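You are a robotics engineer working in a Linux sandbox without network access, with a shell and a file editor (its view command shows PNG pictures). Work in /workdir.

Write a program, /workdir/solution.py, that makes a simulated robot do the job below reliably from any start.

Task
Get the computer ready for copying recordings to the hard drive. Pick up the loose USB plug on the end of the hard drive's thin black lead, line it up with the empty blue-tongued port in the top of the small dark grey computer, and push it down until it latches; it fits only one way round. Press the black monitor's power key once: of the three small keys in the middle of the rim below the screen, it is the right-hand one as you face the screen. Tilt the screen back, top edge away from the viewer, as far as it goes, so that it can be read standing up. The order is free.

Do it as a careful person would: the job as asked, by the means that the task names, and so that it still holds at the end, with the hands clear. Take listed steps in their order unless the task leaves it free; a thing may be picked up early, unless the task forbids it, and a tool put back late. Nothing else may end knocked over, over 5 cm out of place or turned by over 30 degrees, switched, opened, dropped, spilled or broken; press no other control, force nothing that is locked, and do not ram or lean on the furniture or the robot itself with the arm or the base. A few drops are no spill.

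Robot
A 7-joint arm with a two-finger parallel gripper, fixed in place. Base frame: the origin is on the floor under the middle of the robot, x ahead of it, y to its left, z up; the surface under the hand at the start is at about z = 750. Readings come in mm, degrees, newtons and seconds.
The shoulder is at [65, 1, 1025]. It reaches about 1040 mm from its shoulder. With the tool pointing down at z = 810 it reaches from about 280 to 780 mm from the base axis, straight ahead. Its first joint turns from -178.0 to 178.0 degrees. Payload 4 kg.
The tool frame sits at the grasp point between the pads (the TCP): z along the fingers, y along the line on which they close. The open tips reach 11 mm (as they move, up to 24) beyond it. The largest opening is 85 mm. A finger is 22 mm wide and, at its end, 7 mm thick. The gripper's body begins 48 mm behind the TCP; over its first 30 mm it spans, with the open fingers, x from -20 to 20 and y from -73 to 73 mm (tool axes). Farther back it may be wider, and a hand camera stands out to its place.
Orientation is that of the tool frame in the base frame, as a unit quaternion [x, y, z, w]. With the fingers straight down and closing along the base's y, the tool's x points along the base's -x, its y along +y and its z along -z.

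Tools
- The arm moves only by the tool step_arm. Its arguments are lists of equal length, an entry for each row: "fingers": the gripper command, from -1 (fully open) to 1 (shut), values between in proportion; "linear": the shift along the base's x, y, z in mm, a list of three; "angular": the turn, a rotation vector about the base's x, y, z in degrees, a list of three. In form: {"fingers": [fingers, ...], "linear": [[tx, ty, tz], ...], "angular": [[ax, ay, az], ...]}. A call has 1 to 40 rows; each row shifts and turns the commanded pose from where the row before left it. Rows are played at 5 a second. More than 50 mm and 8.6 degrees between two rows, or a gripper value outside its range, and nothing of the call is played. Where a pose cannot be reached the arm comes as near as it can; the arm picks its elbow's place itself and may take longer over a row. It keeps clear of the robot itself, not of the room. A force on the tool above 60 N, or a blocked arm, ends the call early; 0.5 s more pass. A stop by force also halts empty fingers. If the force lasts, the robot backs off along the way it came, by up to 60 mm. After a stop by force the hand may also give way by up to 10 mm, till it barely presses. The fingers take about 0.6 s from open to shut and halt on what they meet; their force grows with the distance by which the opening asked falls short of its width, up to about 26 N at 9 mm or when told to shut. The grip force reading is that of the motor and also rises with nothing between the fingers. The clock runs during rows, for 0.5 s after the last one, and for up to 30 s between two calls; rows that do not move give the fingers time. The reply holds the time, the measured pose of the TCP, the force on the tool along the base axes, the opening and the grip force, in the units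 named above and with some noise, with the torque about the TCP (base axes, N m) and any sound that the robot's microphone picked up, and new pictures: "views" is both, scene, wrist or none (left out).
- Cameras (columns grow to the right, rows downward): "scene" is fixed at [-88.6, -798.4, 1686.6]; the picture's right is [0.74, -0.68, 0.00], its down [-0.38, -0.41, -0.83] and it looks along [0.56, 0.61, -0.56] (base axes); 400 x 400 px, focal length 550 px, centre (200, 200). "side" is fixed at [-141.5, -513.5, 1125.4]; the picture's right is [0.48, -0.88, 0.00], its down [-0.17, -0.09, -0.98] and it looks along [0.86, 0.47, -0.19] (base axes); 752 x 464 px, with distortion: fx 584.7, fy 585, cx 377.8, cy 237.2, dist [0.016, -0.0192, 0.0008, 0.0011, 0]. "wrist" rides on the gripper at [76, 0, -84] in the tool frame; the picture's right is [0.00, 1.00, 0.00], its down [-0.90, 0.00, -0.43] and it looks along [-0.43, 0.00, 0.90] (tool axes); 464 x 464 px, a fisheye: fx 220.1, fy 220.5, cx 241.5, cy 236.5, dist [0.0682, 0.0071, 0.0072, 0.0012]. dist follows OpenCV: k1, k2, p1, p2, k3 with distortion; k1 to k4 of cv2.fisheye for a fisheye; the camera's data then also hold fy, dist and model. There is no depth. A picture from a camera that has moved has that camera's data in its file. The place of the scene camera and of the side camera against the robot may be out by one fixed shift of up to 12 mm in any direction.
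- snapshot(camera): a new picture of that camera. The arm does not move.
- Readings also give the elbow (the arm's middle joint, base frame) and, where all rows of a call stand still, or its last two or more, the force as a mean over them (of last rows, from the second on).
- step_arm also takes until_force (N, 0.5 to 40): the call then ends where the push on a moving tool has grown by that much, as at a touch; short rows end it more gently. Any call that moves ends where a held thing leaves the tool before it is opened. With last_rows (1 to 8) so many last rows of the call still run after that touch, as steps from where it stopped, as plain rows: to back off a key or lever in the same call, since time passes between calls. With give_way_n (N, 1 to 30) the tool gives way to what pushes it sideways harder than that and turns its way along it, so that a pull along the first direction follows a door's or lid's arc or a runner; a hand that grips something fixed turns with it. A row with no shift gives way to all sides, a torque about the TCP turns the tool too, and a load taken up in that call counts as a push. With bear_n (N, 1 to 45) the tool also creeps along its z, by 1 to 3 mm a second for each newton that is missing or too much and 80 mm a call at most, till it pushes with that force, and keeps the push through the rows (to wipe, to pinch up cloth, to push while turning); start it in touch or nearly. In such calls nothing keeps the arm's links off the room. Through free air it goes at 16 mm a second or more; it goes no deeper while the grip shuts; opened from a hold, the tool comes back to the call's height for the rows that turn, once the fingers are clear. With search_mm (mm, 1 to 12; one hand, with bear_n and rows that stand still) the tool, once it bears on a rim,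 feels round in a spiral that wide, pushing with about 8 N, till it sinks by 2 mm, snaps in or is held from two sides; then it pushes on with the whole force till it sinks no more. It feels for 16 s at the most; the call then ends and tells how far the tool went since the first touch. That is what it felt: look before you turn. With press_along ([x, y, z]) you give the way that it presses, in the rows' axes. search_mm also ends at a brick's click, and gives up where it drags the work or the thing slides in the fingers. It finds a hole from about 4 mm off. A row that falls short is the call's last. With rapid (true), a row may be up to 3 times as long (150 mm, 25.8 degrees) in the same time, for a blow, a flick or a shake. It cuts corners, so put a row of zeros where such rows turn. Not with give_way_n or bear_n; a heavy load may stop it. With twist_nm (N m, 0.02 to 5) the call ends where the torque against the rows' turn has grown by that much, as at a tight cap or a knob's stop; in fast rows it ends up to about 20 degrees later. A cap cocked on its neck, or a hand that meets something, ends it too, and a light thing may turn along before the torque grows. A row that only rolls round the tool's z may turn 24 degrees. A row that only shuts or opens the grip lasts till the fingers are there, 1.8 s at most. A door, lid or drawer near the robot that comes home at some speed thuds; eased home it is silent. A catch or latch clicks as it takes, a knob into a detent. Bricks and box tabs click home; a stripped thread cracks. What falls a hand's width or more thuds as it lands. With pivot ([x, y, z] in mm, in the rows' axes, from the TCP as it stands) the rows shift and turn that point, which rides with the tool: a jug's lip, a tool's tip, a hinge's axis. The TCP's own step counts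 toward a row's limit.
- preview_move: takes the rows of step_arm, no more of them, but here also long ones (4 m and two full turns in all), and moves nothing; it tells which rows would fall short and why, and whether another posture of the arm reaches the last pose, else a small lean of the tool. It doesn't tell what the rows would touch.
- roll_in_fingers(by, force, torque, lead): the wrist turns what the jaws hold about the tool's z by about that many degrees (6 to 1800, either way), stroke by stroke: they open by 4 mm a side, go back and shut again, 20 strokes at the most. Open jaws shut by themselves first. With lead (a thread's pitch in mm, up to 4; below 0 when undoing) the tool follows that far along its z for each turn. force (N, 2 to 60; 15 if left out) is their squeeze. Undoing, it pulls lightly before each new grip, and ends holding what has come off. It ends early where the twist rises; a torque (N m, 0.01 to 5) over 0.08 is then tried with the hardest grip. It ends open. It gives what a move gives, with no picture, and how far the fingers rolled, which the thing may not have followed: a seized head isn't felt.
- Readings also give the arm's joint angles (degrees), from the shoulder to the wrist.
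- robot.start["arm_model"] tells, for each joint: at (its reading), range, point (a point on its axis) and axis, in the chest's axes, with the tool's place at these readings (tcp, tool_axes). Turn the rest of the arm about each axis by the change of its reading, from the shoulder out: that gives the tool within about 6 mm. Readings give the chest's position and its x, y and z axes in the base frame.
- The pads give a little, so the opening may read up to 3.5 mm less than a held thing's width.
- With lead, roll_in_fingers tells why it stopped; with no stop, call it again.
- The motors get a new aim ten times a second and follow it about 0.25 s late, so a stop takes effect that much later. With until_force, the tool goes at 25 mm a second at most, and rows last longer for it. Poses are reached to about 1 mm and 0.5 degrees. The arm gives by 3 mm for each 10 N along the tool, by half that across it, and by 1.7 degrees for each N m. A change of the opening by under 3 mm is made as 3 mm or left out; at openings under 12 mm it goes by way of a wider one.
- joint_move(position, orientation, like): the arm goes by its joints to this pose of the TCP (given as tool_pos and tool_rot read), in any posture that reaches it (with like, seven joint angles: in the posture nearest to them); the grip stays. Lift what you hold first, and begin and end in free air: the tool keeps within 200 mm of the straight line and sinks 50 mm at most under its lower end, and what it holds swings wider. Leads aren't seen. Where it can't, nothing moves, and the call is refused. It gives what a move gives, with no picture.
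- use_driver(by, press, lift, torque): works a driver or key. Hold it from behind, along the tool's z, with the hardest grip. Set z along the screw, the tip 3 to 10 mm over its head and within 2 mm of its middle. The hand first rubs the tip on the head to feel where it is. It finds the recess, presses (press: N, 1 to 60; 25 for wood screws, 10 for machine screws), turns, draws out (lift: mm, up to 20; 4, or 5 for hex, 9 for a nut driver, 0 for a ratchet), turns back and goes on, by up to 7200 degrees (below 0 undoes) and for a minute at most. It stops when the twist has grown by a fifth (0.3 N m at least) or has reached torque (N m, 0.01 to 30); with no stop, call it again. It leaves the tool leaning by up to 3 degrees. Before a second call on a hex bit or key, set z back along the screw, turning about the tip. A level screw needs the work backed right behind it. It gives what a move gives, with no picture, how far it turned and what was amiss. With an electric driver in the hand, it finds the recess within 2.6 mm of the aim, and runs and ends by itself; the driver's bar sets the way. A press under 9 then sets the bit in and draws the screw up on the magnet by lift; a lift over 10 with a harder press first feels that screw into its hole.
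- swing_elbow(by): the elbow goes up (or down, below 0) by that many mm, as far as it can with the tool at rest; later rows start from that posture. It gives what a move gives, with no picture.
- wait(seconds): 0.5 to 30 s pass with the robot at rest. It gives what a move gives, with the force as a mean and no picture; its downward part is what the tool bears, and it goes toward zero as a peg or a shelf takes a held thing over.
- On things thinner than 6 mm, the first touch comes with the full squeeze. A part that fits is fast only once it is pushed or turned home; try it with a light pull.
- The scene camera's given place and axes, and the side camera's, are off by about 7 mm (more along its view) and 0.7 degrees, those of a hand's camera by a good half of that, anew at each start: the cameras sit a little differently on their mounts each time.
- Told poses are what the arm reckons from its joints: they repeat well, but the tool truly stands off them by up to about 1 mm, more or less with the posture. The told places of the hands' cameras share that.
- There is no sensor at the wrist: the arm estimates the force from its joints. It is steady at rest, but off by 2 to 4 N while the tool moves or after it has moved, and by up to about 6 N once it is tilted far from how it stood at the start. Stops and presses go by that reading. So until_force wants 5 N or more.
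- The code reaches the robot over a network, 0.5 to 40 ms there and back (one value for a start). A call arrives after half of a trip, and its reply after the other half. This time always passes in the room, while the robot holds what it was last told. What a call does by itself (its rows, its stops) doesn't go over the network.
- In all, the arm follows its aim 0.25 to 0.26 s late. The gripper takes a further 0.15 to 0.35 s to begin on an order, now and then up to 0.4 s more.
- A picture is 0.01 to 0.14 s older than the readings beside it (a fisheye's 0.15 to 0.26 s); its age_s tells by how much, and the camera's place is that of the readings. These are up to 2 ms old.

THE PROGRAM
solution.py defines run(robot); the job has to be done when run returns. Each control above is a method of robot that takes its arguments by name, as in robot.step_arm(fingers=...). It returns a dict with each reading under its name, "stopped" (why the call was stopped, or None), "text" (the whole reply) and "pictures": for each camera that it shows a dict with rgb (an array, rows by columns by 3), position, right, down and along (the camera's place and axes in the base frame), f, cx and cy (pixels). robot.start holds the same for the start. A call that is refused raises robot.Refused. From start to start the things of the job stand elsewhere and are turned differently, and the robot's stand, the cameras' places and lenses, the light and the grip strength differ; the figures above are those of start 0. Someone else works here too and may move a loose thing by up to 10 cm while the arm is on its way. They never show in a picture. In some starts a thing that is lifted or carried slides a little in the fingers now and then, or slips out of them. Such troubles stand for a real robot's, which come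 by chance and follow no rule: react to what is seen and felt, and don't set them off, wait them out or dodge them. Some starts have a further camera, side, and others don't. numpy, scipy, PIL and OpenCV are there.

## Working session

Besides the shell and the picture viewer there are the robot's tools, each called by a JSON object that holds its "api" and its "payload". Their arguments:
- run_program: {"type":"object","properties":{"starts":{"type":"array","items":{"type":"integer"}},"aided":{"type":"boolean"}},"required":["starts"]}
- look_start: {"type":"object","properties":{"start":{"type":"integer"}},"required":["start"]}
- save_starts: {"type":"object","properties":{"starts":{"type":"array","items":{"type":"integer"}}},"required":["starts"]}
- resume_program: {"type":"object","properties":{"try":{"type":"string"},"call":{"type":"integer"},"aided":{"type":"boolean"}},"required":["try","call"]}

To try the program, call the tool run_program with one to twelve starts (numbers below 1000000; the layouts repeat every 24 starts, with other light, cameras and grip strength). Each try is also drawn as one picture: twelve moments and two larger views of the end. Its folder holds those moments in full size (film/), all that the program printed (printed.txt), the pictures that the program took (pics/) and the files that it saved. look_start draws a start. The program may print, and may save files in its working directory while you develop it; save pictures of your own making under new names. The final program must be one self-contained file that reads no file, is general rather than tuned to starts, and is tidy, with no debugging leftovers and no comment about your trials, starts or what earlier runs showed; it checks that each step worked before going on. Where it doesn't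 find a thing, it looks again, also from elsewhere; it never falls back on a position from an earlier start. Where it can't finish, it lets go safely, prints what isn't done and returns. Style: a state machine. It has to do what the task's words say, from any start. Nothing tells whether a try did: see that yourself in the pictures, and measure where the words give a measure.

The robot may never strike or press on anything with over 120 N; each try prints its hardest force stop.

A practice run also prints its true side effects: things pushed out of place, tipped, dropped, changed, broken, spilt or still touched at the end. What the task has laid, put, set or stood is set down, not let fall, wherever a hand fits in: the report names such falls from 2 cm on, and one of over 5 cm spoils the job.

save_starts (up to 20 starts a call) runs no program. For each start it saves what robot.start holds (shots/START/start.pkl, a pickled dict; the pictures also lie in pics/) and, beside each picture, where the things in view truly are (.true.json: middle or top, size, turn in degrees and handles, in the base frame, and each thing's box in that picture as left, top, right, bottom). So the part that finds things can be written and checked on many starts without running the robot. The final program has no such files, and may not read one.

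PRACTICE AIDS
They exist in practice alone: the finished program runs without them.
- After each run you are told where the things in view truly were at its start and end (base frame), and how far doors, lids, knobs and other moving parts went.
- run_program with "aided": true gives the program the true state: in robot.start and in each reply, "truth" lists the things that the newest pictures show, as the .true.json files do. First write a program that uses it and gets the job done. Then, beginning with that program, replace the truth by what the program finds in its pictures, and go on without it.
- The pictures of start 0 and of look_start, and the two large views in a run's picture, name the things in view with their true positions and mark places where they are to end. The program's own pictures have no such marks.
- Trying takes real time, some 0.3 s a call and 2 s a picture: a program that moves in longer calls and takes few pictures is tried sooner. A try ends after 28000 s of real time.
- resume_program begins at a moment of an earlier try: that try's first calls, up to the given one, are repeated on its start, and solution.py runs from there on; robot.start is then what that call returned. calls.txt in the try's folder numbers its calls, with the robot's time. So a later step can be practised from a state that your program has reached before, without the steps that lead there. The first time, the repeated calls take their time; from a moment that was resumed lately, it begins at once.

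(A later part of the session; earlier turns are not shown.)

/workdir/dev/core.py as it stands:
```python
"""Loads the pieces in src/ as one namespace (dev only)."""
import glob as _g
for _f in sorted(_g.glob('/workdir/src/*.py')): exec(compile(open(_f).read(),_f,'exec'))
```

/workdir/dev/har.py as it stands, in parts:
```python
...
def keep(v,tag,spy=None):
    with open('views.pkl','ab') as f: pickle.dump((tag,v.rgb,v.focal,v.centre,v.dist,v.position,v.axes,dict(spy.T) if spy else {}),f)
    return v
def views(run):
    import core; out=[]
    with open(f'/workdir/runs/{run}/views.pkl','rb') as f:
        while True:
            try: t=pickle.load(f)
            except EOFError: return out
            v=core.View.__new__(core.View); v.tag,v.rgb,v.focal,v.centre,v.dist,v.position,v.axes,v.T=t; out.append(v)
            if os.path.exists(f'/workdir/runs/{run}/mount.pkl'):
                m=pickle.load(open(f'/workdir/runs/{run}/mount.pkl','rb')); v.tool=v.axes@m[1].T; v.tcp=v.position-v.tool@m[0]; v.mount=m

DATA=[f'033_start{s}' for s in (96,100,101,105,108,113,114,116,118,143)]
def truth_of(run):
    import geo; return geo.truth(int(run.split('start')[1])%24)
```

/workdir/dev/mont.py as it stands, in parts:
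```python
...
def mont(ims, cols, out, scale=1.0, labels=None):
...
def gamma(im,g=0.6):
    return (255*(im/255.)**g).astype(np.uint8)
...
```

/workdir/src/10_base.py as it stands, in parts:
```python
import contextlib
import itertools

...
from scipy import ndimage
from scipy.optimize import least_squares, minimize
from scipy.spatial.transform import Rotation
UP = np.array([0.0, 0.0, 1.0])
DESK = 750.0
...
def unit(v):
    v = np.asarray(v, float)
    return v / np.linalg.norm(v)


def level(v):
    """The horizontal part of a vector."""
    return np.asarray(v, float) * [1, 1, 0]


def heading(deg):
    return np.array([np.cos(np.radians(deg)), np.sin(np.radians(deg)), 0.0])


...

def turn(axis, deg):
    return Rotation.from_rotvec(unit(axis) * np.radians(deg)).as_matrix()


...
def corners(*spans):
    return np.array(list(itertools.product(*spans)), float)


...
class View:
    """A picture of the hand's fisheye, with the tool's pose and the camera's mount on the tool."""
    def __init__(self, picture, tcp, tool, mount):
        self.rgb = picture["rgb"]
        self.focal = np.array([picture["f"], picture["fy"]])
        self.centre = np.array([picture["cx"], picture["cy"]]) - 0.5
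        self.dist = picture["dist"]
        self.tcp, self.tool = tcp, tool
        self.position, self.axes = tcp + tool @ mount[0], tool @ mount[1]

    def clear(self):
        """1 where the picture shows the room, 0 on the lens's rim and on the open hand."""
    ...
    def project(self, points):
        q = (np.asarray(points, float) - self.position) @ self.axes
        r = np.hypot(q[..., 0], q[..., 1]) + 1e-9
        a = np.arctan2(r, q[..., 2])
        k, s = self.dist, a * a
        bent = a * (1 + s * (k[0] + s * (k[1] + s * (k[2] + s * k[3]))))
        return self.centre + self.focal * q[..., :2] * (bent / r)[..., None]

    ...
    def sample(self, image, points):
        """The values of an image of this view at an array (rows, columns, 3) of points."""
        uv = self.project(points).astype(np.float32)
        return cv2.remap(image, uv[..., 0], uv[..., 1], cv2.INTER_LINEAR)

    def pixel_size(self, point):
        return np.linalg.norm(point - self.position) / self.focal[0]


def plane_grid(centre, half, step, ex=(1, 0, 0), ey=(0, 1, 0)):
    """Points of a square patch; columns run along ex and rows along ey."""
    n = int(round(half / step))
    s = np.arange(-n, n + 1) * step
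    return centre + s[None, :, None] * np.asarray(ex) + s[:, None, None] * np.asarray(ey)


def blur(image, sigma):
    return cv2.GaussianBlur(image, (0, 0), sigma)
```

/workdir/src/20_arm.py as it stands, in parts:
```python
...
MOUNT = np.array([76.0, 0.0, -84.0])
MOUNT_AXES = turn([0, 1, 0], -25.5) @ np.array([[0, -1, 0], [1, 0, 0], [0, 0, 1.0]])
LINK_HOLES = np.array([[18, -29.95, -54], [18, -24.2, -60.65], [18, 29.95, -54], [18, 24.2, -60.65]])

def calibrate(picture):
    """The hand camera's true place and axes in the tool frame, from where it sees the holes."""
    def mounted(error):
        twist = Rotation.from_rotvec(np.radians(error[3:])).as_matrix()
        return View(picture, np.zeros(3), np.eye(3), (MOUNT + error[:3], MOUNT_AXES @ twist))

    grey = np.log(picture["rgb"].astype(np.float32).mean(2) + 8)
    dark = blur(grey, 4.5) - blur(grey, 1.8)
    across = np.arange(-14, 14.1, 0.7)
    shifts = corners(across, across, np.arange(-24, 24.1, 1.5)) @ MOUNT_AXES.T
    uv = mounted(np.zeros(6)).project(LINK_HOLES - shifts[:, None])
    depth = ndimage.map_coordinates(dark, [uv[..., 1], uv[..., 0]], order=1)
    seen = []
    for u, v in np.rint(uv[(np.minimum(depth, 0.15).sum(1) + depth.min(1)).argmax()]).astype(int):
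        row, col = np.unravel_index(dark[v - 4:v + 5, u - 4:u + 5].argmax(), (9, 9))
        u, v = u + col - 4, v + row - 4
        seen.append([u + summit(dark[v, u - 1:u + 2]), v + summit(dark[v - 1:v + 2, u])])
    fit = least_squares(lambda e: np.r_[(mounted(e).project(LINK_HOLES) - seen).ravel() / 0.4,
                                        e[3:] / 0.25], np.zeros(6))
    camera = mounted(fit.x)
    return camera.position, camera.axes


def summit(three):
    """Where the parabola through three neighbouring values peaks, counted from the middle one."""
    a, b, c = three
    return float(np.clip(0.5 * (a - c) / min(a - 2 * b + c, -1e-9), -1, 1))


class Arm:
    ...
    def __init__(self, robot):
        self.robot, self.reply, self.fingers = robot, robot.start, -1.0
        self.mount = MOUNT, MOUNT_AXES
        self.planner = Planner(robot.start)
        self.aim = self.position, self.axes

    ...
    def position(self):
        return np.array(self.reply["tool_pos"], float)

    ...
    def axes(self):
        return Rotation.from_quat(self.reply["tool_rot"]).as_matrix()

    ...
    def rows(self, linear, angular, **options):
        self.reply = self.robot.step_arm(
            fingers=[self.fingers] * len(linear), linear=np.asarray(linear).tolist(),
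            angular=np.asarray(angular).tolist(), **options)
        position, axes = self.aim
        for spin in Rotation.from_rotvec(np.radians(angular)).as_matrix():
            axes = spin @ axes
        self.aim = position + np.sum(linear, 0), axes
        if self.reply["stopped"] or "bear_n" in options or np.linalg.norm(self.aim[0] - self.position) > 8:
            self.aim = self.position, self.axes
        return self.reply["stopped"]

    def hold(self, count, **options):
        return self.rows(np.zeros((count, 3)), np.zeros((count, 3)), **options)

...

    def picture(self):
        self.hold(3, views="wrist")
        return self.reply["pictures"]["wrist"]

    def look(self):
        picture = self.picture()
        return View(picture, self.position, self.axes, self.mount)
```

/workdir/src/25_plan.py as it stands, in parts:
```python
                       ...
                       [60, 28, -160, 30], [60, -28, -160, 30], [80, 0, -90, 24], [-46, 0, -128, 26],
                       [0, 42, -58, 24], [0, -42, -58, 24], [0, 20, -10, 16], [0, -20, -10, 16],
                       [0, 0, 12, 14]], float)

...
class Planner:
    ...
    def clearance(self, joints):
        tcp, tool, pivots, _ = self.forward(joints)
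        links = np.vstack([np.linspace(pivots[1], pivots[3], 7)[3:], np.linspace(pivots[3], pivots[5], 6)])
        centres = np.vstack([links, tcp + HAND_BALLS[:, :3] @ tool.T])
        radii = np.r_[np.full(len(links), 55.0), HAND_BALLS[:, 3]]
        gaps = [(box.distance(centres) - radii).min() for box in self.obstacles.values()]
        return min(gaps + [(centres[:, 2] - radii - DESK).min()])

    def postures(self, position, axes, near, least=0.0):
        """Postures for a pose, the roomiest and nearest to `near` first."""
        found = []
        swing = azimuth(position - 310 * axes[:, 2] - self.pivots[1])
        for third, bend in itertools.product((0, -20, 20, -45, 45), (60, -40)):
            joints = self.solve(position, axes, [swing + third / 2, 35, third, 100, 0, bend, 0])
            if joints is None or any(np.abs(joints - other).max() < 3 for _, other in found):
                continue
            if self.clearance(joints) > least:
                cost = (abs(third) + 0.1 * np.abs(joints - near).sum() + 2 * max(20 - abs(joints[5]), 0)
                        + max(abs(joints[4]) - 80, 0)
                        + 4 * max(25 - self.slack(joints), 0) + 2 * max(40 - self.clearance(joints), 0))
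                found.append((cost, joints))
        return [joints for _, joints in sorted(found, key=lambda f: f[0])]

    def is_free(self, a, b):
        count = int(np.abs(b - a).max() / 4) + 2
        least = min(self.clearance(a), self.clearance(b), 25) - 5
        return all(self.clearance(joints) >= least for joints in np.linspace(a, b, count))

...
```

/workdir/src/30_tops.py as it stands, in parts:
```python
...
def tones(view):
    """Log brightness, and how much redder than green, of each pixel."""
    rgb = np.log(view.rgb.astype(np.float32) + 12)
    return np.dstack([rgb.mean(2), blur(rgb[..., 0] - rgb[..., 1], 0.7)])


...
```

View /workdir/view/a.png

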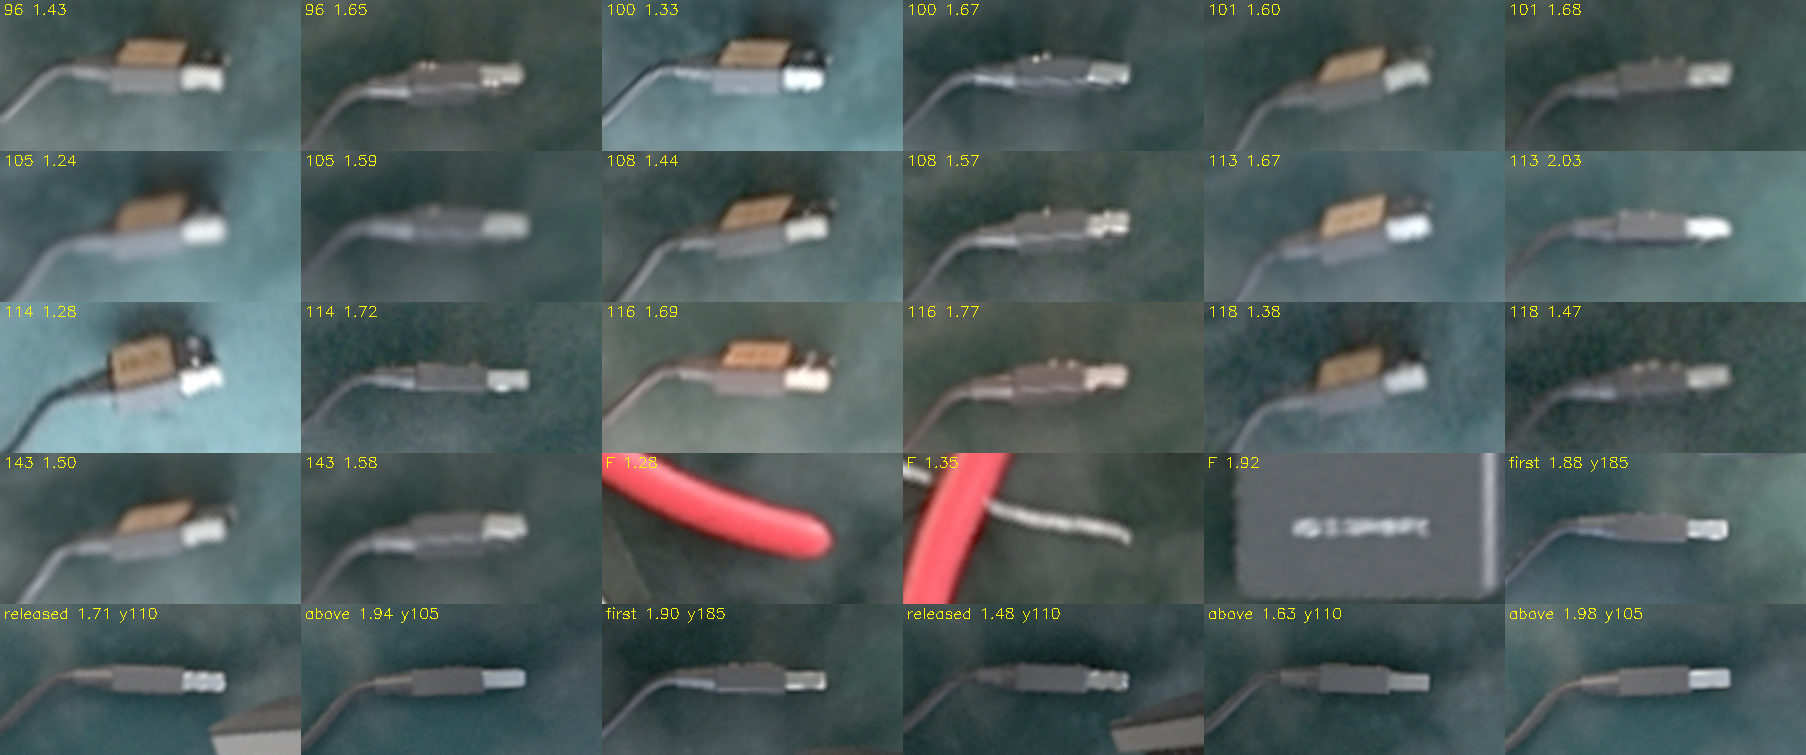

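```bash
cd /workdir && cat > src/40_plug.py <<'E'


# ---------------------------------------------------------------- finding the plug

PLUG_MIDDLE = 22.0          # from the tip to the middle of the body
PLUG_TOP = DESK + 15        # it lies on its narrow side


def plug_match(view, image, grid, step):
    """For each place of a patch: how clearly a plug that points along the rows shows there."""
    body, shell, margin = 4.0, 2.4, int(40 / step)
    grain = view.pixel_size(grid[len(grid) // 2, len(grid) // 2])
    patch = blur(view.sample(image, grid), max(0.5 * grain / step, 0.6))
    across, along = (g * max(grain, 1.0) / step for g in np.gradient(patch[..., :2], axis=(0, 1)))
    size = len(grid) - 2 * margin

    def mean(values, length, width, ahead, aside):
        box = cv2.blur(values, (int(length / step) // 2 * 2 + 1, int(width / step) // 2 * 2 + 1))
        shift = np.float32([[1, 0, -margin - (ahead + PLUG_MIDDLE) / step], [0, 1, -margin - aside / step]])
        return cv2.warpAffine(box, shift, (size, size))

    def grey_edge(inward):
        return np.hypot(inward[..., 0], 3 * np.maximum(inward[..., 1], 0))

    def bright_edge(inward):
        return np.maximum(inward[..., 0], -0.3 * inward[..., 0])

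    edges = [bright_edge(-mean(along, 0, 2 * shell - 1, 0, 0)),
             bright_edge(mean(along, 0, 2 * shell - 1, -12, 0)),
             grey_edge(mean(along, 0, 2 * body - 1, -33, 0))]
    for side in (-1, 1):
        edges += [grey_edge(-side * mean(across, 18, 0, -22.5, side * body)),
                  bright_edge(-side * mean(across, 9, 0, -6, side * shell)),
                  grey_edge(-side * mean(across, 9, 0, -39, side * 2.5))]
    rough = np.hypot(across[..., 0], along[..., 0])
    around = [mean(rough, 8, 20, 9, 0)] + [mean(rough, 36, 5, -18, s * (body + 11)) for s in (-1, 1)]
    metal, casing = mean(patch, 9, 3, -6, 0), [mean(patch, 8, 4, ahead, 0) for ahead in (-18, -28)]
    shine = metal[..., 0] - np.maximum(casing[0][..., 0], casing[1][..., 0])
    in_sight = np.minimum(metal[..., 2], casing[1][..., 2])
    return (np.mean(np.log(np.array(edges) + 0.01), 0) - np.log(np.mean(around, 0) + 0.02)
            + 0.5 * np.log(np.clip(shine / 0.3, 0.05, 1)) + 3 * (in_sight - 1))


def best_plug(view, centre, reach, step, yaws):
    """The best match near `centre`: its score, the middle of the plug's body and its heading."""
    image, margin, best = np.dstack([tones(view), view.clear()]), int(40 / step), (-np.inf, centre, 0.0)
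    for yaw in yaws:
        grid = plane_grid(level(centre) + PLUG_TOP * UP, reach + margin * step, step, heading(yaw), heading(yaw + 90))
        score = plug_match(view, image, grid, step)
        if score.max() > best[0]:
            best = score.max(), level(grid[margin:-margin, margin:-margin].reshape(-1, 3)[score.argmax()]), yaw
    return best


def find_plug(view, centre, reach):
    _, middle, yaw = best_plug(view, centre, reach, 1.5 if reach > 80 else 1.0, np.arange(0, 360, 10))
    return best_plug(view, middle, 3, 0.5, yaw + np.arange(-10, 11, 2))
E
cat > dev/t13.py <<'E'
import sys,time; sys.path.insert(0,'/workdir/dev')
from har import *; from core import *; from mont import *
for run in DATA+['022_start3','022_start10','027_start3']:
    out=[]
    for v in views(run):
        if v.tag.startswith('scan') or v.tag in('first','released','above'):
            pl=level(v.T['hard drive plug']['centre'])
            t=time.time(); c=v.position+v.axes[:,2]*(765-v.position[2])/v.axes[2,2]+60*unit(level(v.tcp))
            s,p,y=find_plug(v,c,220); d=np.linalg.norm(p-pl)
            out+=['|',v.tag,'%.2f'%s,('OK y%d'%y) if d<12 else 'F%s'%p[:2].round().astype(int)]
    print(run[9:],*out,round(time.time()-t,1))
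E
python dev/t13.py
```

```text
96 | scan430_-30 1.45 OK y174 | scan430_0 1.79 OK y182 | scan430_30 0.93 F[603 313] | scan600_20 1.24 F[556 326] 1.2
100 | scan430_-30 1.49 OK y182 | scan430_0 1.76 OK y182 | scan430_30 0.92 F[555 324] | scan600_20 1.31 F[555 322] 1.3
101 | scan430_-30 1.62 OK y172 | scan430_0 1.74 OK y182 | scan430_30 0.98 F[563 336] | scan600_20 1.48 F[727 183] 1.3
105 | scan430_-30 1.26 OK y174 | scan430_0 1.60 OK y186 | scan430_30 0.99 F[608 312] | scan600_20 1.33 F[729 232] 1.3
108 | scan430_-30 1.51 OK y138 | scan430_0 1.64 OK y136 | scan430_30 0.70 F[ 658 -198] | scan600_20 1.07 F[ 656 -198] 1.4
113 | scan430_-30 1.68 OK y170 | scan430_0 2.08 OK y184 | scan430_30 0.81 F[605 312] | scan600_20 1.45 F[729 231] 1.4
114 | scan430_-30 1.31 F[463 -62] | scan430_0 1.78 OK y184 | scan430_30 1.21 OK y180 | scan600_20 1.05 F[718 456] 1.3
116 | scan430_-30 1.71 OK y172 | scan430_0 1.86 OK y182 | scan430_30 0.91 F[601 312] | scan600_20 1.20 F[556 324] 1.4
118 | scan430_-30 1.36 OK y168 | scan430_0 1.45 OK y182 | scan430_30 0.73 F[605 314] | scan600_20 1.16 F[752 305] 1.4
143 | scan430_-30 1.52 OK y130 | scan430_0 1.62 OK y136 | scan430_30 0.79 F[ 669 -191] | scan600_20 0.97 F[ 631 -258] 1.2
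3 | first 2.09 OK y184 | released 1.89 OK y108 | above 2.16 OK y108 1.0
10 | first 2.10 OK y184 | released 1.70 OK y108 | above 1.41 F[364 392] 1.1Traceback (most recent call last):
  File "/workdir/dev/t13.py", line 8, in <module>
    t=time.time(); c=v.position+v.axes[:,2]*(765-v.position[2])/v.axes[2,2]+60*unit(level(v.tcp))
                                                                                          ^^^^^
AttributeError: 'View' object has no attribute 'tcp'
```

```bash
cd /workdir && ls -d runs/02[5-8]*; cat runs/028_start3/solution.py; cut -c1-150 runs/028_start3/log.txt | grep -v '^[0-9]* step' | head -70
```

```text
runs/025_start10
runs/026_start3
runs/027_start3
runs/028_start3
import sys; sys.path.insert(0,'/workdir/dev')
from har import *
from core import *
DOWN=[0,0,-1]
def run(robot):
    robot=Spy(robot); a=Arm(robot); T=robot.T; a.fingers=1.0
    a.mount=pickle.load(open('/workdir/runs/022_start3/mount.pkl','rb'))
    def look(tag): v=keep(a.look(),tag,robot); return v
    import geo
    cc=geo.truth(3)['small computer']; c=np.array(cc['centre'])
    ex=heading(cc['yaw']); ey=heading(cc['yaw']+90); port=c+65*UP-23.9*ex-66.7*ey
    TIP=np.array([-29.8,0,20.4]); h=ey; R=leaning(azimuth(h),90); s=np.cross(UP,h)
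    def tip(): p=a.position+a.axes@TIP-port; return np.round([p@h,p@s,p[2]],1)
    def F(): p=np.array(a.reply['contact_force']); return np.round([p@h,p@s,p[2]],1)
    for w,pre in [(0,3),(0.8,3),(-.8,3),(1.6,3),(-1.6,3),(2.4,3),(-2.4,3),(0,1.5),(0,5)]:
        a.go(port+6*h+w*s+3*UP-R@TIP,R,5); t0=tip(); F0=F()
        a.rows([[0,0,-(3+pre)/4]]*4+[[0,0,0]]*2,[[0,0,0]]*6); t1=tip(); F1=F()-F0
        a.rows([-.6*h]*10,[[0,0,0]]*10); t2=tip(); F2=F()-F0
        a.rows([-.6*h]*10,[[0,0,0]]*10); t3=tip(); F3=F()-F0
        a.rows([.6*h]*10,[[0,0,0]]*10); t4=tip(); F4=F()-F0
        LOG('SWEEP',w,pre,t0,t1,F1.round(1),'|',t2,F2.round(1),'|',t3,F3.round(1),'|',t4,F4.round(1),a.opening)
        a.rows([[0,0,(5+pre)/3]]*3,[[0,0,0]]*3)
    look('end')
SWEEP 0 3 [ 6.  -0.5  3. ] [ 5.4 -0.2 -0.8] [-2.2 -1.8  5.2] | [ 4.7 -0.7 -1.2] [8.9 1.2 3.5] | [-1.  -0.5  0.2] [9.6 0.2 2.5] | [-0.8 -0.5 -1.6] [-3.
SWEEP 0.8 3 [5.5 0.3 3.7] [5.9 0.5 2. ] [-2.5  0.1  5. ] | [2.  0.1 2.1] [ 1.8 -1.7  4.9] | [-1.7 -0.6 -1.3] [ 8.5  1.2 -0.6] | [-1.4 -0.5 -1.5] [-1.3
SWEEP -0.8 3 [ 6.5 -0.7  3.2] [ 6.2 -0.6  2.1] [-1.2 -1.1  6. ] | [ 2.1 -1.   2.2] [6.4 0.7 5.3] | [-3.9 -0.8  1.9] [ 6.7 -1.4  3.8] | [-2.  -0.2 -1.8
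SWEEP 1.6 3 [5.8 2.2 3.4] [5.6 2.1 2.1] [-2.7 -0.8  6.8] | [3.  2.  1.7] [3.3 1.3 5.2] | [-3.1  1.8  2. ] [ 4.7 -0.3  3.8] | [-1.7  2.4  1.7] [-5.9 -2
SWEEP -1.6 3 [ 5.7 -1.4  3.2] [ 5.6 -1.1  1.8] [-1.1 -0.4  6.6] | [ 2.6 -1.9  2. ] [ 6.  -1.   4.1] | [-4.5 -1.4  1.8] [ 6.1 -1.9  3.5] | [ 0.  -0.3  
SWEEP 2.4 3 [5.4 3.2 3.9] [6.2 2.8 1.8] [-3.2 -0.4  6.7] | [2.6 2.5 1.6] [ 4.1 -0.9  4.4] | [-4.2  2.1  1.6] [3.1 0.2 5.9] | [-2.3  3.1  1.6] [-5.7 -1
SWEEP -2.4 3 [ 6.2 -2.6  3.5] [ 5.9 -2.6  1.8] [-2.  -0.7  5.5] | [ 2.9 -2.9  1.8] [ 5.6 -0.6  4.7] | [-3.9 -2.9  1.5] [ 5.6 -2.1  4.4] | [-0.8 -1.9  
SWEEP 0 1.5 [6.7 0.5 3.5] [6.1 0.6 1.5] [-1.5  0.   5.5] | [1.8 0.4 1.7] [3.7 0.5 4.3] | [-3.8  0.5 -1.2] [5.8 0.7 1.9] | [-3.5  0.7 -1.2] [-5.2 -0.7 
SWEEP 0 5 [ 5.7 -0.2  3.4] [6.3 0.8 1.6] [-2.   0.9  5.2] | [2.9 0.2 1.7] [6.3 0.5 4.9] | [-3.   0.   1.5] [6.1 1.2 5.1] | [-1.   0.8  1.6] [-4.7 -0.2
```

```bash
cd /workdir && cat runs/027_start3/solution.py | sed -n 20,70p; cut -c1-200 runs/022_start10/log.txt | tail -22
```

```text
    P0=m-8*t+3.5*L+750*UP
    def P(th): return P0+15.8*(np.cos(np.radians(108-th))*L+np.sin(np.radians(108-th))*UP)-R@[0,g/2,24.4]
    a.go(P(0)+20*UP,R); a.go(P(0)+1*UP,R,6); a.hold(5,bear_n=8,press_along=DOWN)
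    d=np.diff([P(th) for th in np.linspace(0,56,22)],axis=0)
    a.rows(d,0*d,bear_n=8,press_along=DOWN); a.grip(0); LOG('RESULT0',a.opening)
    cc_=a.position+a.axes@[0,0,24.4]
    a.go(level(cc_)+(760+24.4)*UP,frame(-UP,-t)); a.hold(8,bear_n=F,press_along=DOWN); LOG('RESULT1',a.opening,a.position[2]-774.4)
    w=[2.5]*3+[-2.5]*6+[2.5]*6+[-2.5]*3
    a.rows([[0,0,0]]*len(w),[k*L for k in w],bear_n=F,press_along=DOWN,pivot=[0,0,-22]);  LOG('RESULT2',a.opening,a.position[2]-774.4)
    a.hold(3,bear_n=10,press_along=DOWN); look('flat')
    TIP=np.array([-29.8,0,a.position[2]-754]); LOG('TIP',TIP); b=90
    a.go(a.position+80*UP,None,15); look('lifted')
    az=azimuth(port-[60,0,0]); Ri=leaning(azimuth(h),b)
    a.travel(np.array([60,0,900])+430*heading(az),leaning(az,0),60)
    a.go(np.array([60,0,980])+620*heading(az),leaning(az,b),20); look('pitched')
    a.go(port+30*UP-Ri@TIP,Ri,20); look('over'); robot.snapshot(camera='side')
    a.go(port+6*UP-Ri@TIP,Ri,10); look('near')
    a.move(port-12*UP-Ri@TIP,Ri,1,until_force=8); look('touch'); LOG('tip',a.position+a.axes@TIP-port)
    a.hold(10,bear_n=20,search_mm=4,press_along=DOWN); look('searched'); robot.snapshot(camera='side'); LOG('tip',a.position+a.axes@TIP-port, a.axes[:,2])
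    a.grip(35); look('open'); a.go(a.position-60*a.axes[:,2],None,10); look('back'); a.go(a.position+60*UP-60*h,None,20); look('away')
45 step_ 93.3 [940.9, 159.5, 939.5] F [-2.5, 3.3, -0.7] o 8.1 25.7 q [26, 60, 22, 67, -34, -12, 9]   
46 step_ 94.5 [940.9, 159.0, 939.1] F [-2.6, 3.3, -0.6] o 8.1 25.7 q [26, 60, 22, 67, -34, -12, 9]   PIC
    TRUTH [962.0, 159.0, 928.0] [905.0, 951.0] [743.0, 6.0, 758.0] [-2.4 -0.4 23.7]
48 step_ 95.5 [940.4, 158.6, 919.0] F [-3.5, 2.4, -1.9] o 8.1 25.7 q [24, 62, 20, 68, -31, -14, 9]   
49 step_ 96.7 [940.4, 159.0, 919.5] F [-3.5, 2.4, -2.0] o 8.1 26.1 q [24, 62, 20, 68, -31, -14, 9]   PIC
    TRUTH [961.0, 159.0, 908.0] [885.0, 932.0] [743.0, 6.0, 758.0] [-2.9 -0.3 23.4]
50 step_ 100.7 [940.2, 158.9, 914.2] F [-3.2, 2.1, -1.3] o 8.1 26.3 q [24, 62, 20, 68, -31, -16, 8] stopped in row 17: the force on the tool changed by as much as was asked; the commanded pose now lie
51 step_ 101.8 [941.1, 159.1, 914.3] F [-2.7, 2.6, -1.8] o 8.1 26.5 q [24, 62, 20, 68, -32, -14, 9]   PIC
    TRUTH [962.0, 159.0, 903.0] [880.0, 926.0] [743.0, 6.0, 758.0] [-2.6 -0.2 23.6]
52 step_ 114.5 [934.6, 158.3, 899.2] F [-3.7, 3.7, -0.5] o 8.1 25.7 q [23, 65, 15, 72, -26, -31, 4] stopped in row 10: it sank and bears again, or is held from two sides; the commanded pose is now the
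53 step_ 115.6 [934.6, 158.3, 899.2] F [-3.2, 3.7, -0.1] o 8.1 25.7 q [23, 65, 15, 72, -26, -31, 4]   PIC
    TRUTH [957.0, 158.0, 892.0] [868.0, 916.0] [743.0, 6.0, 758.0] [-1.6  0.1 23.5]
tip [ -1.62530274  -0.70032126 -10.98413093]
55 step_ 117.5 [934.5, 158.5, 898.3] F [-4.2, 3.9, -2.3] o 35.2 0.0 q [23, 66, 15, 72, -25, -32, 4]   
56 step_ 118.7 [934.5, 158.4, 898.2] F [-4.1, 3.9, -2.4] o 35.2 0.0 q [23, 66, 15, 72, -25, -32, 4]   PIC
    TRUTH [957.0, 158.0, 892.0] [868.0, 916.0] [743.0, 6.0, 758.0] [-0.6  0.2 23.3]
57 step_ 120.4 [876.2, 159.4, 912.1] F [-3.5, 3.1, -1.8] o 35.2 0.1 q [25, 59, 14, 86, -24, -39, 2]   
58 step_ 121.5 [876.4, 159.0, 911.8] F [-3.4, 3.1, -1.9] o 35.2 0.1 q [25, 59, 14, 86, -24, -39, 2]   PIC
    TRUTH [957.0, 158.0, 892.0] [868.0, 916.0] [743.0, 6.0, 758.0] [ 0.2  0.2 83. ]
59 step_ 123.0 [816.8, 160.1, 971.7] F [-2.8, 3.2, -1.8] o 35.2 0.0 q [28, 48, 14, 99, -25, -41, 4]   
60 step_ 124.1 [816.7, 160.1, 971.8] F [-2.8, 3.1, -1.6] o 35.2 0.1 q [28, 48, 14, 99, -25, -41, 4]   PIC
    TRUTH [957.0, 158.0, 892.0] [868.0, 916.0] [743.0, 6.0, 758.0] [-43.6   0.9 155.4]
```

```bash
cd /workdir && cat > dev/t8.py <<'E'
import sys; sys.path.insert(0,'/workdir/dev')
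from har import *; from core import *; from mont import *
ims=[];lab=[]
for run,tags in ('022_start10',('lifted','pitched','over','away')),('027_start3',('lifted','pitched','over','touch')):
    for v in views(run):
        if v.tag in tags: ims.append(gamma(v.rgb[...,::-1],.65)); lab.append(v.tag)
mont(ims,4,'view/a.png',1,lab)
E
python dev/t8.py
```

```text
(no output)
```

View /workdir/view/a.png

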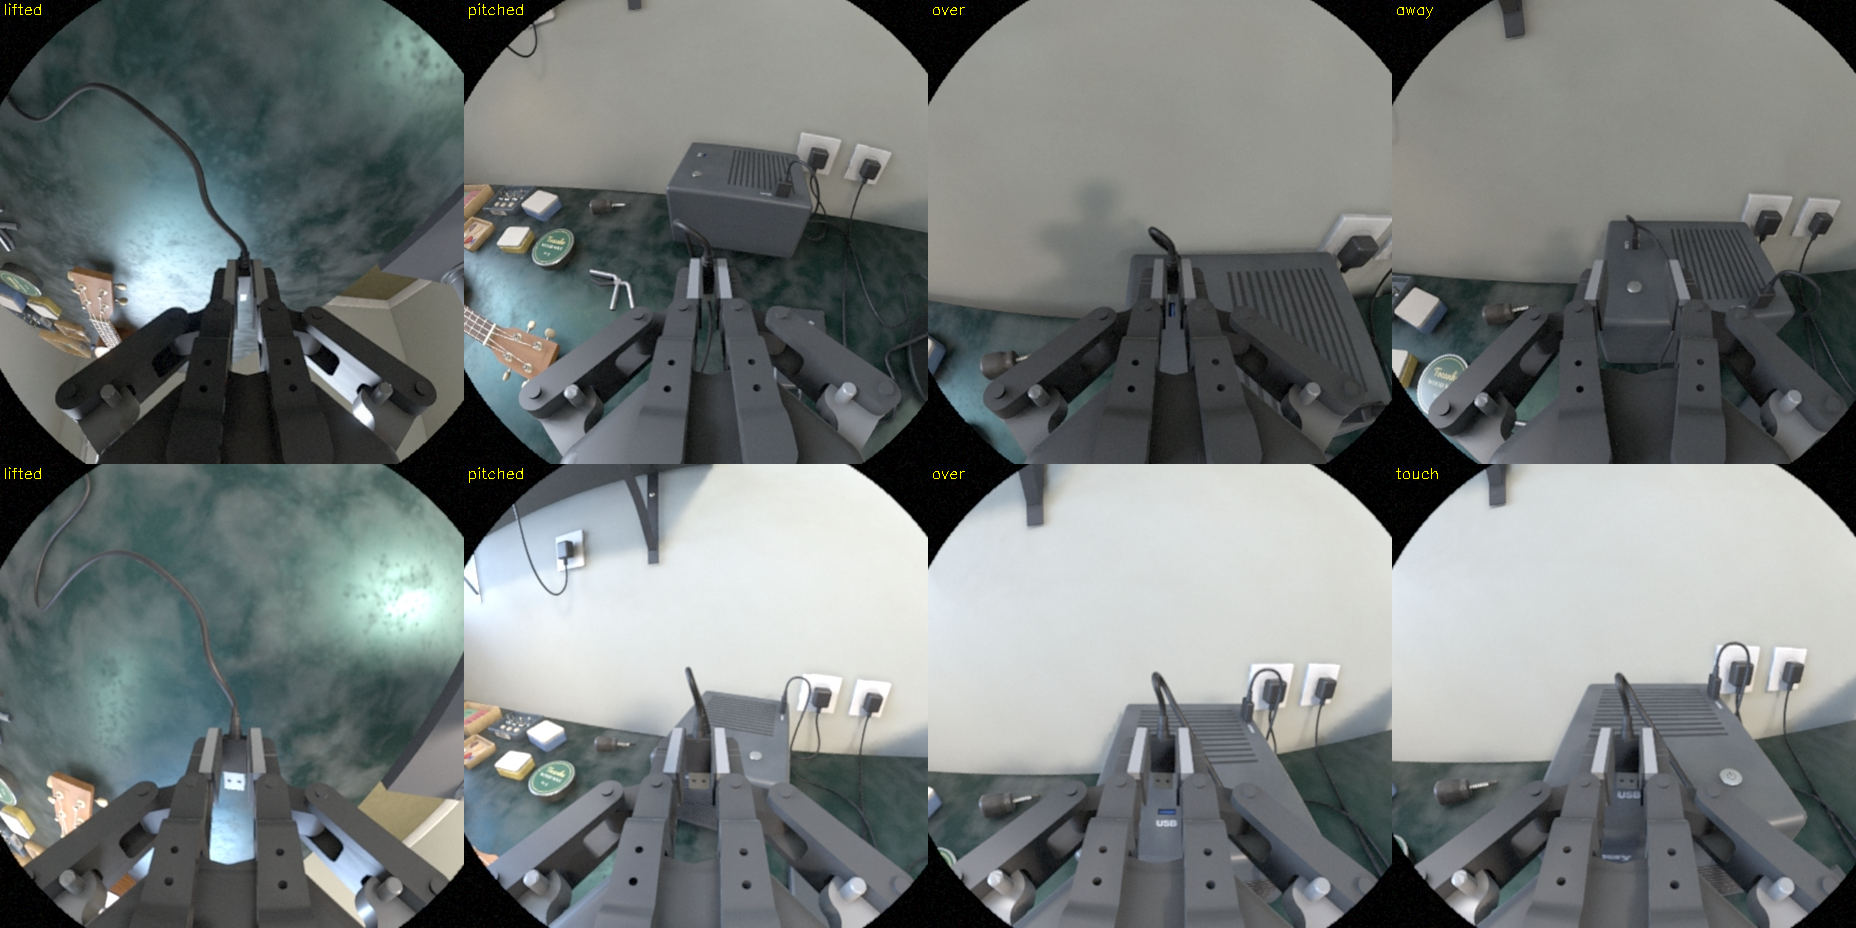

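```bash
cd /workdir
cat runs/*/log.txt | grep -o "stopped in row.*" | sed 's/[0-9.]\+/N/g' | sort | uniq -c | sort -rn | cut -c1-420 | head -14; cat runs/*/log.txt | grep -o "heard[^]]*" | sort | uniq -c; grep -h "click" runs/029_start0/log.txt | cut -c1-300
```

```text
     18 stopped in row N: the force on the tool changed by as much as was asked; the commanded pose now lies on the row's line, as far along as the tool got ["stopped in row N: the force on the tool changed by as much as was asked; the commanded pose now lies on the row's line, as far along as the tool got"] 
      1 stopped in row N: the held thing left the tool; the commanded pose is now the measured one ['stopped in row N: the held thing left the tool; the commanded pose is now the measured one'] PIC
      1 stopped in row N: the held thing left the tool; the commanded pose is now the measured one ['stopped in row N: the held thing left the tool; the commanded pose is now the measured one'] 
      1 stopped in row N: the held thing left the tool; the commanded pose is now the measured one
      1 stopped in row N: the arm was blocked (forearm on something outside); the commanded pose is now the measured one
      1 stopped in row N: it sank and bears again, or is held from two sides; the commanded pose is now the measured one ['the tool went since the first touch: [-N, N, -N]', 'heard: snap', 'stopped in row N: it sank and bears again, or is held from two sides; the commanded pose is now the measured one'] 
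      1 stopped in row N: it sank and bears again, or is held from two sides; the commanded pose is now the measured one ['the tool went since the first touch: [-N, -N, -N]', 'heard: snap', 'stopped in row N: it sank and bears again, or is held from two sides; the commanded pose is now the measured one'] 
      1 heard: click, click'
      2 heard: snap', 'stopped in row 10: it sank and bears again, or is held from two sides; the commanded pose is now the measured one'
16 step_ 41.7 [593.8, -366.6, 822.7] F [-0.5, -1.3, -1.3] o 0.0 20.9 q [-62, 64, -5, 74, 115, -65, -48]  ['heard: click, click'] 
```

```bash
cd /workdir && python - <<'E'
p='/workdir/src/25_plan.py'; s=open(p).read()
s=s.replace('''[0, 42, -58, 24], [0, -42, -58, 24], [0, 20, -10, 16], [0, -20, -10, 16],
                       [0, 0, 12, 14]], float)''','''[0, 54, -48, 26], [0, -54, -48, 26], [0, 46, -4, 18], [0, -46, -4, 18],
                       [0, 0, 10, 16]], float)''')
s=s.replace("return min(gaps + [(centres[:, 2] - radii - DESK).min()])","return min(gaps + [(centres[:, 2] - radii - DESK - 15).min()])")
s=s.replace("def postures(self, position, axes, near, least=0.0):","def postures(self, position, axes, near):").replace("self.clearance(joints) > least:","self.clearance(joints) > 5:")
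s=s.replace("least = min(self.clearance(a), self.clearance(b), 25) - 5\n        return all(self.clearance(joints) >= least for joints in np.linspace(a, b, count))",
"""steps = np.arange(count)
        needed = np.minimum(self.clearance(a) - 3 + 2 * steps, self.clearance(b) - 3 + 2 * steps[::-1])
        return all(self.clearance(joints) >= min(gap, 45) for joints, gap in zip(np.linspace(a, b, count), needed))""")
open(p,'w').write(s)

p='/workdir/src/20_arm.py'; s=open(p).read()
i=s.index('def calibrate'); j=s.index('def summit')
s=s[:i]+'''def mounting(error):
    """The camera's place and axes in the tool frame, given its shift (mm) and turn (degrees)."""
    return MOUNT + error[:3], MOUNT_AXES @ Rotation.from_rotvec(np.radians(error[3:])).as_matrix()


def mount_error(picture):
    """How far the camera sits off its nominal mount, from where it sees the holes."""
    def holes(error, shifts=0):
        return View(picture, np.zeros(3), np.eye(3), mounting(error)).project(LINK_HOLES - shifts)

    grey = np.log(picture["rgb"].astype(np.float32).mean(2) + 8)
    dark = blur(grey, 4.5) - blur(grey, 1.8)
    across = np.arange(-14, 14.1, 0.7)
    uv = holes(np.zeros(6), (corners(across, across, np.arange(-24, 24.1, 1.5)) @ MOUNT_AXES.T)[:, None])
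    depth = ndimage.map_coordinates(dark, [uv[..., 1], uv[..., 0]], order=1)
    seen = []
    for u, v in np.rint(uv[(np.minimum(depth, 0.15).sum(1) + depth.min(1)).argmax()]).astype(int):
        row, col = np.unravel_index(dark[v - 4:v + 5, u - 4:u + 5].argmax(), (9, 9))
        u, v = u + col - 4, v + row - 4
        seen.append([u + summit(dark[v, u - 1:u + 2]), v + summit(dark[v - 1:v + 2, u])])
    return least_squares(lambda e: np.r_[(holes(e) - seen).ravel() / 0.4, e[3:] / 0.25], np.zeros(6)).x


'''+s[j:]
s=s.replace("self.mount = MOUNT, MOUNT_AXES\n","self.mount, self.heard = mounting(np.zeros(6)), \"\"\n")
s=s.replace('''        position, axes = self.aim
        for spin''','''        self.heard += "".join(line for line in self.reply["text"].splitlines() if line.startswith("heard"))
        position, axes = self.aim
        for spin''')
i=s.index("    def picture(self):")
s=s[:i]+'''    def look(self):
        self.hold(3, views="wrist")
        return View(self.reply["pictures"]["wrist"], self.position, self.axes, self.mount)
'''
open(p,'w').write(s)

p='/workdir/src/10_base.py'; s=open(p).read()
s=s.replace('''        self.rgb = picture["rgb"]\n''','''        self.picture, self.rgb = picture, picture["rgb"]\n''')
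s=s.replace("import contextlib\n","import collections\nimport contextlib\n").replace("least_squares, minimize","least_squares")
s=s.replace('''def turn(axis''','''def wrap(deg):
    return (deg + 180) % 360 - 180


def turn(axis''')
open(p,'w').write(s)

p='/workdir/src/40_plug.py'; s=open(p).read()
s=s.replace("PLUG_TOP = DESK + 15        # it lies on its narrow side\n","PLUG_WIDTH = 15.0           # also its height, as it lies on its narrow side\n")
i=s.index('def best_plug')
s=s[:i]+'''def best_plug(view, centre, reach, step, yaws, ruled_out=()):
    image, margin, best = np.dstack([tones(view), view.clear()]), int(40 / step), (-np.inf, centre, 0.0)
    for yaw in yaws:
        grid = plane_grid(centre + PLUG_WIDTH * UP, reach + margin * step, step, heading(yaw), heading(yaw + 90))
        score = plug_match(view, image, grid, step).ravel()
        places = grid[margin:-margin, margin:-margin].reshape(-1, 3) - PLUG_WIDTH * UP
        for other in ruled_out:
            score[np.linalg.norm(places - other, axis=1) < 20] = -np.inf
        if score.max() > best[0]:
            best = score.max(), places[score.argmax()], yaw
    return best


def find_plug(view, centre, reach, ruled_out=()):
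    """The best match on the level of `centre`: its score, the place under its body and its heading."""
    _, middle, yaw = best_plug(view, centre, reach, 1.5 if reach > 80 else 1.0, np.arange(0, 360, 10), ruled_out)
    return best_plug(view, middle, 3, 0.5, yaw + np.arange(-10, 11, 2))


def label_shows(view, middle, yaw):
    """How much more orange the plug's left side is than its top and than the desk at both its ends."""
    rgb = np.log(blur(view.rgb.astype(np.float32), 0.6) + 12)
    orange, ahead, left = rgb[..., 0] - rgb[..., 2], heading(yaw), heading(yaw + 90)
    along = np.linspace(-6, 6, 7)[None, :, None] * ahead

    def tone(offset):
        return view.sample(orange, middle + offset + along).mean()

    side = 4 * left + 7.5 * UP
    return max(tone(side + s * left) - max(tone(s * left + PLUG_WIDTH * UP - 2 * left),
                                           tone(side + 26 * ahead), tone(side - 24 * ahead))
               for s in np.arange(-4, 4.1, 1))


def clutter(views, places, radius):
    """How much there is to be seen on the desk round each place."""
    rough = [np.hypot(*np.gradient(blur(tones(view)[..., 0], 1.0))) for view in views]
    result = []
    for place in places:
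        grid = plane_grid(place, radius, 4)
        seen = [view.sample(view.clear(), grid) for view in views]
        edges = sum(s * np.maximum(view.sample(r, grid) - 0.04, 0) for view, r, s in zip(views, rough, seen))
        result.append(np.mean((edges + 0.002) / (sum(seen) + 0.1)))
    return np.array(result)
'''
open(p,'w').write(s)

p='/workdir/dev/har.py'; s=open(p).read()
s=s.replace("v.tag,v.rgb,v.focal,v.centre,v.dist,v.position,v.axes,v.T=t; out.append(v)","v.tag,v.rgb,v.focal,v.centre,v.dist,v.position,v.axes,v.T=t[:8]; out.append(v)\n            v.picture=dict(rgb=v.rgb,f=v.focal[0],fy=v.focal[1],cx=v.centre[0]+.5,cy=v.centre[1]+.5,dist=v.dist)\n            if len(t)>8: v.tcp,v.tool=t[8:]; continue")
s=s.replace("dict(spy.T) if spy else {}),f)","dict(spy.T) if spy else {},v.tcp,v.tool),f)")
open(p,'w').write(s)
E
cat > dev/t15.py <<'E'
import sys,time; sys.path.insert(0,'/workdir/dev')
from har import *; from core import *; from mont import *
np.set_printoptions(linewidth=200,suppress=True)
for run in DATA:
    vs=views(run); V={v.tag:v for v in vs}
    E=np.array([mount_error(v.picture) for v in vs if v.tag in('cal','top','port','keys') or v.tag.startswith('survey')])
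    pl=level(truth_of(run)['hard drive plug']['centre'])+750*UP
    s,m,y=find_plug(V['scan430_0'],pl,30)
    out=[round(label_shows(V[t],m,y),2) for t in('scan430_-30','scan430_0')]
    for t in 'scan430_-30','scan430_30','scan600_20':
        v=V[t]; s,p,yy=find_plug(v,level(v.tcp)*1.1+750*UP,200,[m]); out+=['F',round(s,2),round(label_shows(v,p,yy),2)]
    print(run[9:],np.median(E,0)[:3].round(1),'sd',E.std(0)[:3].round(2),*out)
vs=[v for v in views(DATA[0]) if v.tag.startswith('survey')]
for rad in 420,470,520,570: print(rad,(1e3*clutter(vs,[rad*heading(a)+750*UP for a in range(-30,61,6)],80)).round(1))
v=[v for v in views('022_start10') if v.tag=='above'][0]; print(find_plug(v,level(v.T['hard drive plug']['centre'])+750*UP,40),v.T['hard drive plug']['centre'])
E
python dev/t15.py
```

```text
96 [-4.2 -0.3  1.5] sd [0.14 0.13 0.11] 0.65 0.07 F 1.05 -0.13 F 0.94 0.39 F 1.37 0.1
100 [ 1.8  2.7 -0.2] sd [0.18 0.1  0.16] 0.7 0.08 F 0.99 -0.05 F 0.92 -0.24 F 1.3 -0.14
101 [ 2.4  3.2 -4.5] sd [0.14 0.06 0.14] 0.58 0.09 F 0.91 -0.14 F 0.94 -0.19 F 1.46 0.14
105 [-0.7  3.4 -0.1] sd [0.11 0.08 0.07] 0.68 0.07 F 1.06 0.19 F 0.99 0.34 F 1.33 0.03
108 [3.7 0.5 1.2] sd [0.2  0.09 0.14] 0.69 0.08 F 1.11 -0.04 F 0.85 -0.17 F 1.07 -0.3
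113 [ 1.7 -0.7  2.7] sd [0.13 0.05 0.12] 0.64 0.19 F 0.93 -0.06 F 0.81 0.26 F 1.45 0.08
114 [-4.6 -1.3  7.3] sd [0.16 0.09 0.07] 0.85 0.18 F 1.31 0.77 F 0.67 -0.05 F 1.05 -0.05
116 [-0.3 -0.9 -0.1] sd [0.19 0.08 0.15] 0.67 0.11 F 0.83 -0.05 F 0.91 0.37 F 1.3 0.06
118 [ 6.4  0.4 -4.8] sd [0.12 0.07 0.08] 0.71 0.12 F 0.74 -0.01 F 0.73 0.33 F 1.16 -0.08
143 [ 5.3  0.8 -2.3] sd [0.17 0.07 0.12] 0.59 0.05 F 1.0 0.28 F 0.57 -0.43 F 0.97 -0.28
420 [24.2 14.1 14.5 15.4 10.  11.2 12.8 14.3 15.6 16.7 18.7 20.3 21.7 26.6 28.  26.9]
470 [44.3 23.7 14.3 17.3  8.8  9.4 10.4 12.9 15.6 15.4 14.  14.2 17.9 20.5 23.7 24.9]
520 [52.5 34.9 22.9 20.6 12.9  9.   7.8  8.2  7.7 11.4 10.8  8.8  9.3 13.2 16.1 19.5]
570 [62.5 31.9 23.6 21.2 19.9 13.7  9.6  7.9  6.2  7.3 17.2  6.6  6.6  7.4  7.9 11.3]
(np.float32(1.9147458), array([422.8454915 , 136.47552826, 750.        ]), np.int64(108)) [423.0, 136.0, 757.0]
```

```bash
cd /workdir && python - <<'E'
p='/workdir/src/40_plug.py'; s=open(p).read()
i=s.index('def label_shows')
s=s[:i]+'''def label_shows(view, middle, yaw):
    """How much more orange the plug's left side is than its top and than the desk at both its ends."""
    orange = -np.diff(np.log(blur(view.rgb.astype(np.float32), 0.6) + 12), axis=2)
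    ahead, left = heading(yaw), heading(yaw + 90)

    def tone(point):
        return view.sample(orange, point + np.linspace(-6, 6, 7)[None, :, None] * ahead).mean((0, 1))

    def contrast(top):
        side = top + 4 * left - PLUG_WIDTH / 2 * UP
        return np.min(tone(side) - [tone(top - 2 * left), tone(side + 26 * ahead), tone(side - 24 * ahead)])

    return max(contrast(middle + PLUG_WIDTH * UP + aside * left) for aside in range(-4, 5))


def clutter(view, places, radius):
    """For each place, the share of the desk round it that shows sharp edges or is out of sight."""
    sharp = np.hypot(*np.gradient(blur(tones(view)[..., 0], 1.2))) > 0.06
    busy = np.maximum(sharp, 0.3 * (1 - view.clear())).astype(np.float32)
    return np.array([view.sample(busy, plane_grid(place, radius, 2)).mean() for place in places])
'''
open(p,'w').write(s)
E
cat > dev/t15.py <<'E'
import sys,time; sys.path.insert(0,'/workdir/dev')
from har import *; from core import *; from mont import *
np.set_printoptions(linewidth=200,suppress=True)
for run in DATA:
    vs=views(run); V={v.tag:v for v in vs}
    pl=level(truth_of(run)['hard drive plug']['centre'])+750*UP
    s,m,y=find_plug(V['scan430_0'],pl,30)
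    out=[round(label_shows(V[t],m,y),2) for t in('scan430_-30','scan430_0')]
    for t in 'scan430_-30','scan430_30','scan600_20':
        v=V[t]; s,p,yy=find_plug(v,level(v.tcp)*1.1+750*UP,200,[m]); out+=['F',round(s,2),round(label_shows(v,p,yy),2)]
    print(run[9:],*out)
for run in DATA[0],DATA[7]:
  v=[v for v in views(run) if v.tag=='scan430_30'][0]
  for rad in 440,480,520,570: print(rad,(1e2*clutter(v,[rad*heading(a)+750*UP for a in range(-12,61,6)],80)).round(1))
E
python dev/t15.py
```

```text
96 0.26 -0.03 F 1.05 -0.1 F 0.94 0.17 F 1.37 -0.13
100 0.3 -0.02 F 0.99 -0.03 F 0.92 -0.18 F 1.3 -0.09
101 0.21 -0.03 F 0.91 -0.11 F 0.94 -0.06 F 1.46 -0.09
105 0.26 -0.02 F 1.06 -0.14 F 0.99 0.15 F 1.33 -0.12
108 0.28 -0.03 F 1.11 -0.16 F 0.85 -0.08 F 1.07 -0.22
113 0.28 -0.02 F 0.93 0.06 F 0.81 0.1 F 1.45 -0.12
114 0.38 -0.02 F 1.31 -0.08 F 0.67 -0.06 F 1.05 -0.11
116 0.3 -0.04 F 0.83 -0.07 F 0.91 0.16 F 1.3 -0.1
118 0.31 -0.01 F 0.74 -0.01 F 0.73 0.15 F 1.16 -0.08
143 0.22 -0.05 F 1.0 -0.09 F 0.57 -0.29 F 0.97 -0.21
440 [22.2 15.7 12.3 10.2  5.9  3.3  4.5  5.5  9.8 16.1 18.9 20.1 19.7]
480 [18.4  9.5  7.4  5.8  4.4  3.4  2.9  2.7  3.7  8.3  8.4 10.4 13.8]
520 [18.  12.3  8.9  6.6  4.2  1.9  2.1  1.5  1.2  2.2  4.2  7.2 10.2]
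570 [19.2 20.6 14.4  8.8  4.4  1.5  3.8  6.5  1.1  0.4  1.4  2.   6.8]
440 [19.2 12.2  8.5  6.8  2.4  0.4  1.1  2.3  7.5 14.9 17.7 18.7 17.7]
480 [17.   7.8  4.4  2.6  1.2  0.5  0.4  0.6  2.2  7.1  8.7 11.1 13.3]
520 [17.9 10.6  5.3  3.1  1.2  0.1  0.2  0.2  0.3  1.8  4.9  8.3  9.7]
570 [19.7 18.6 10.9  5.1  1.4  0.2  3.   5.2  0.4  0.1  1.7  2.3  8.7]
```

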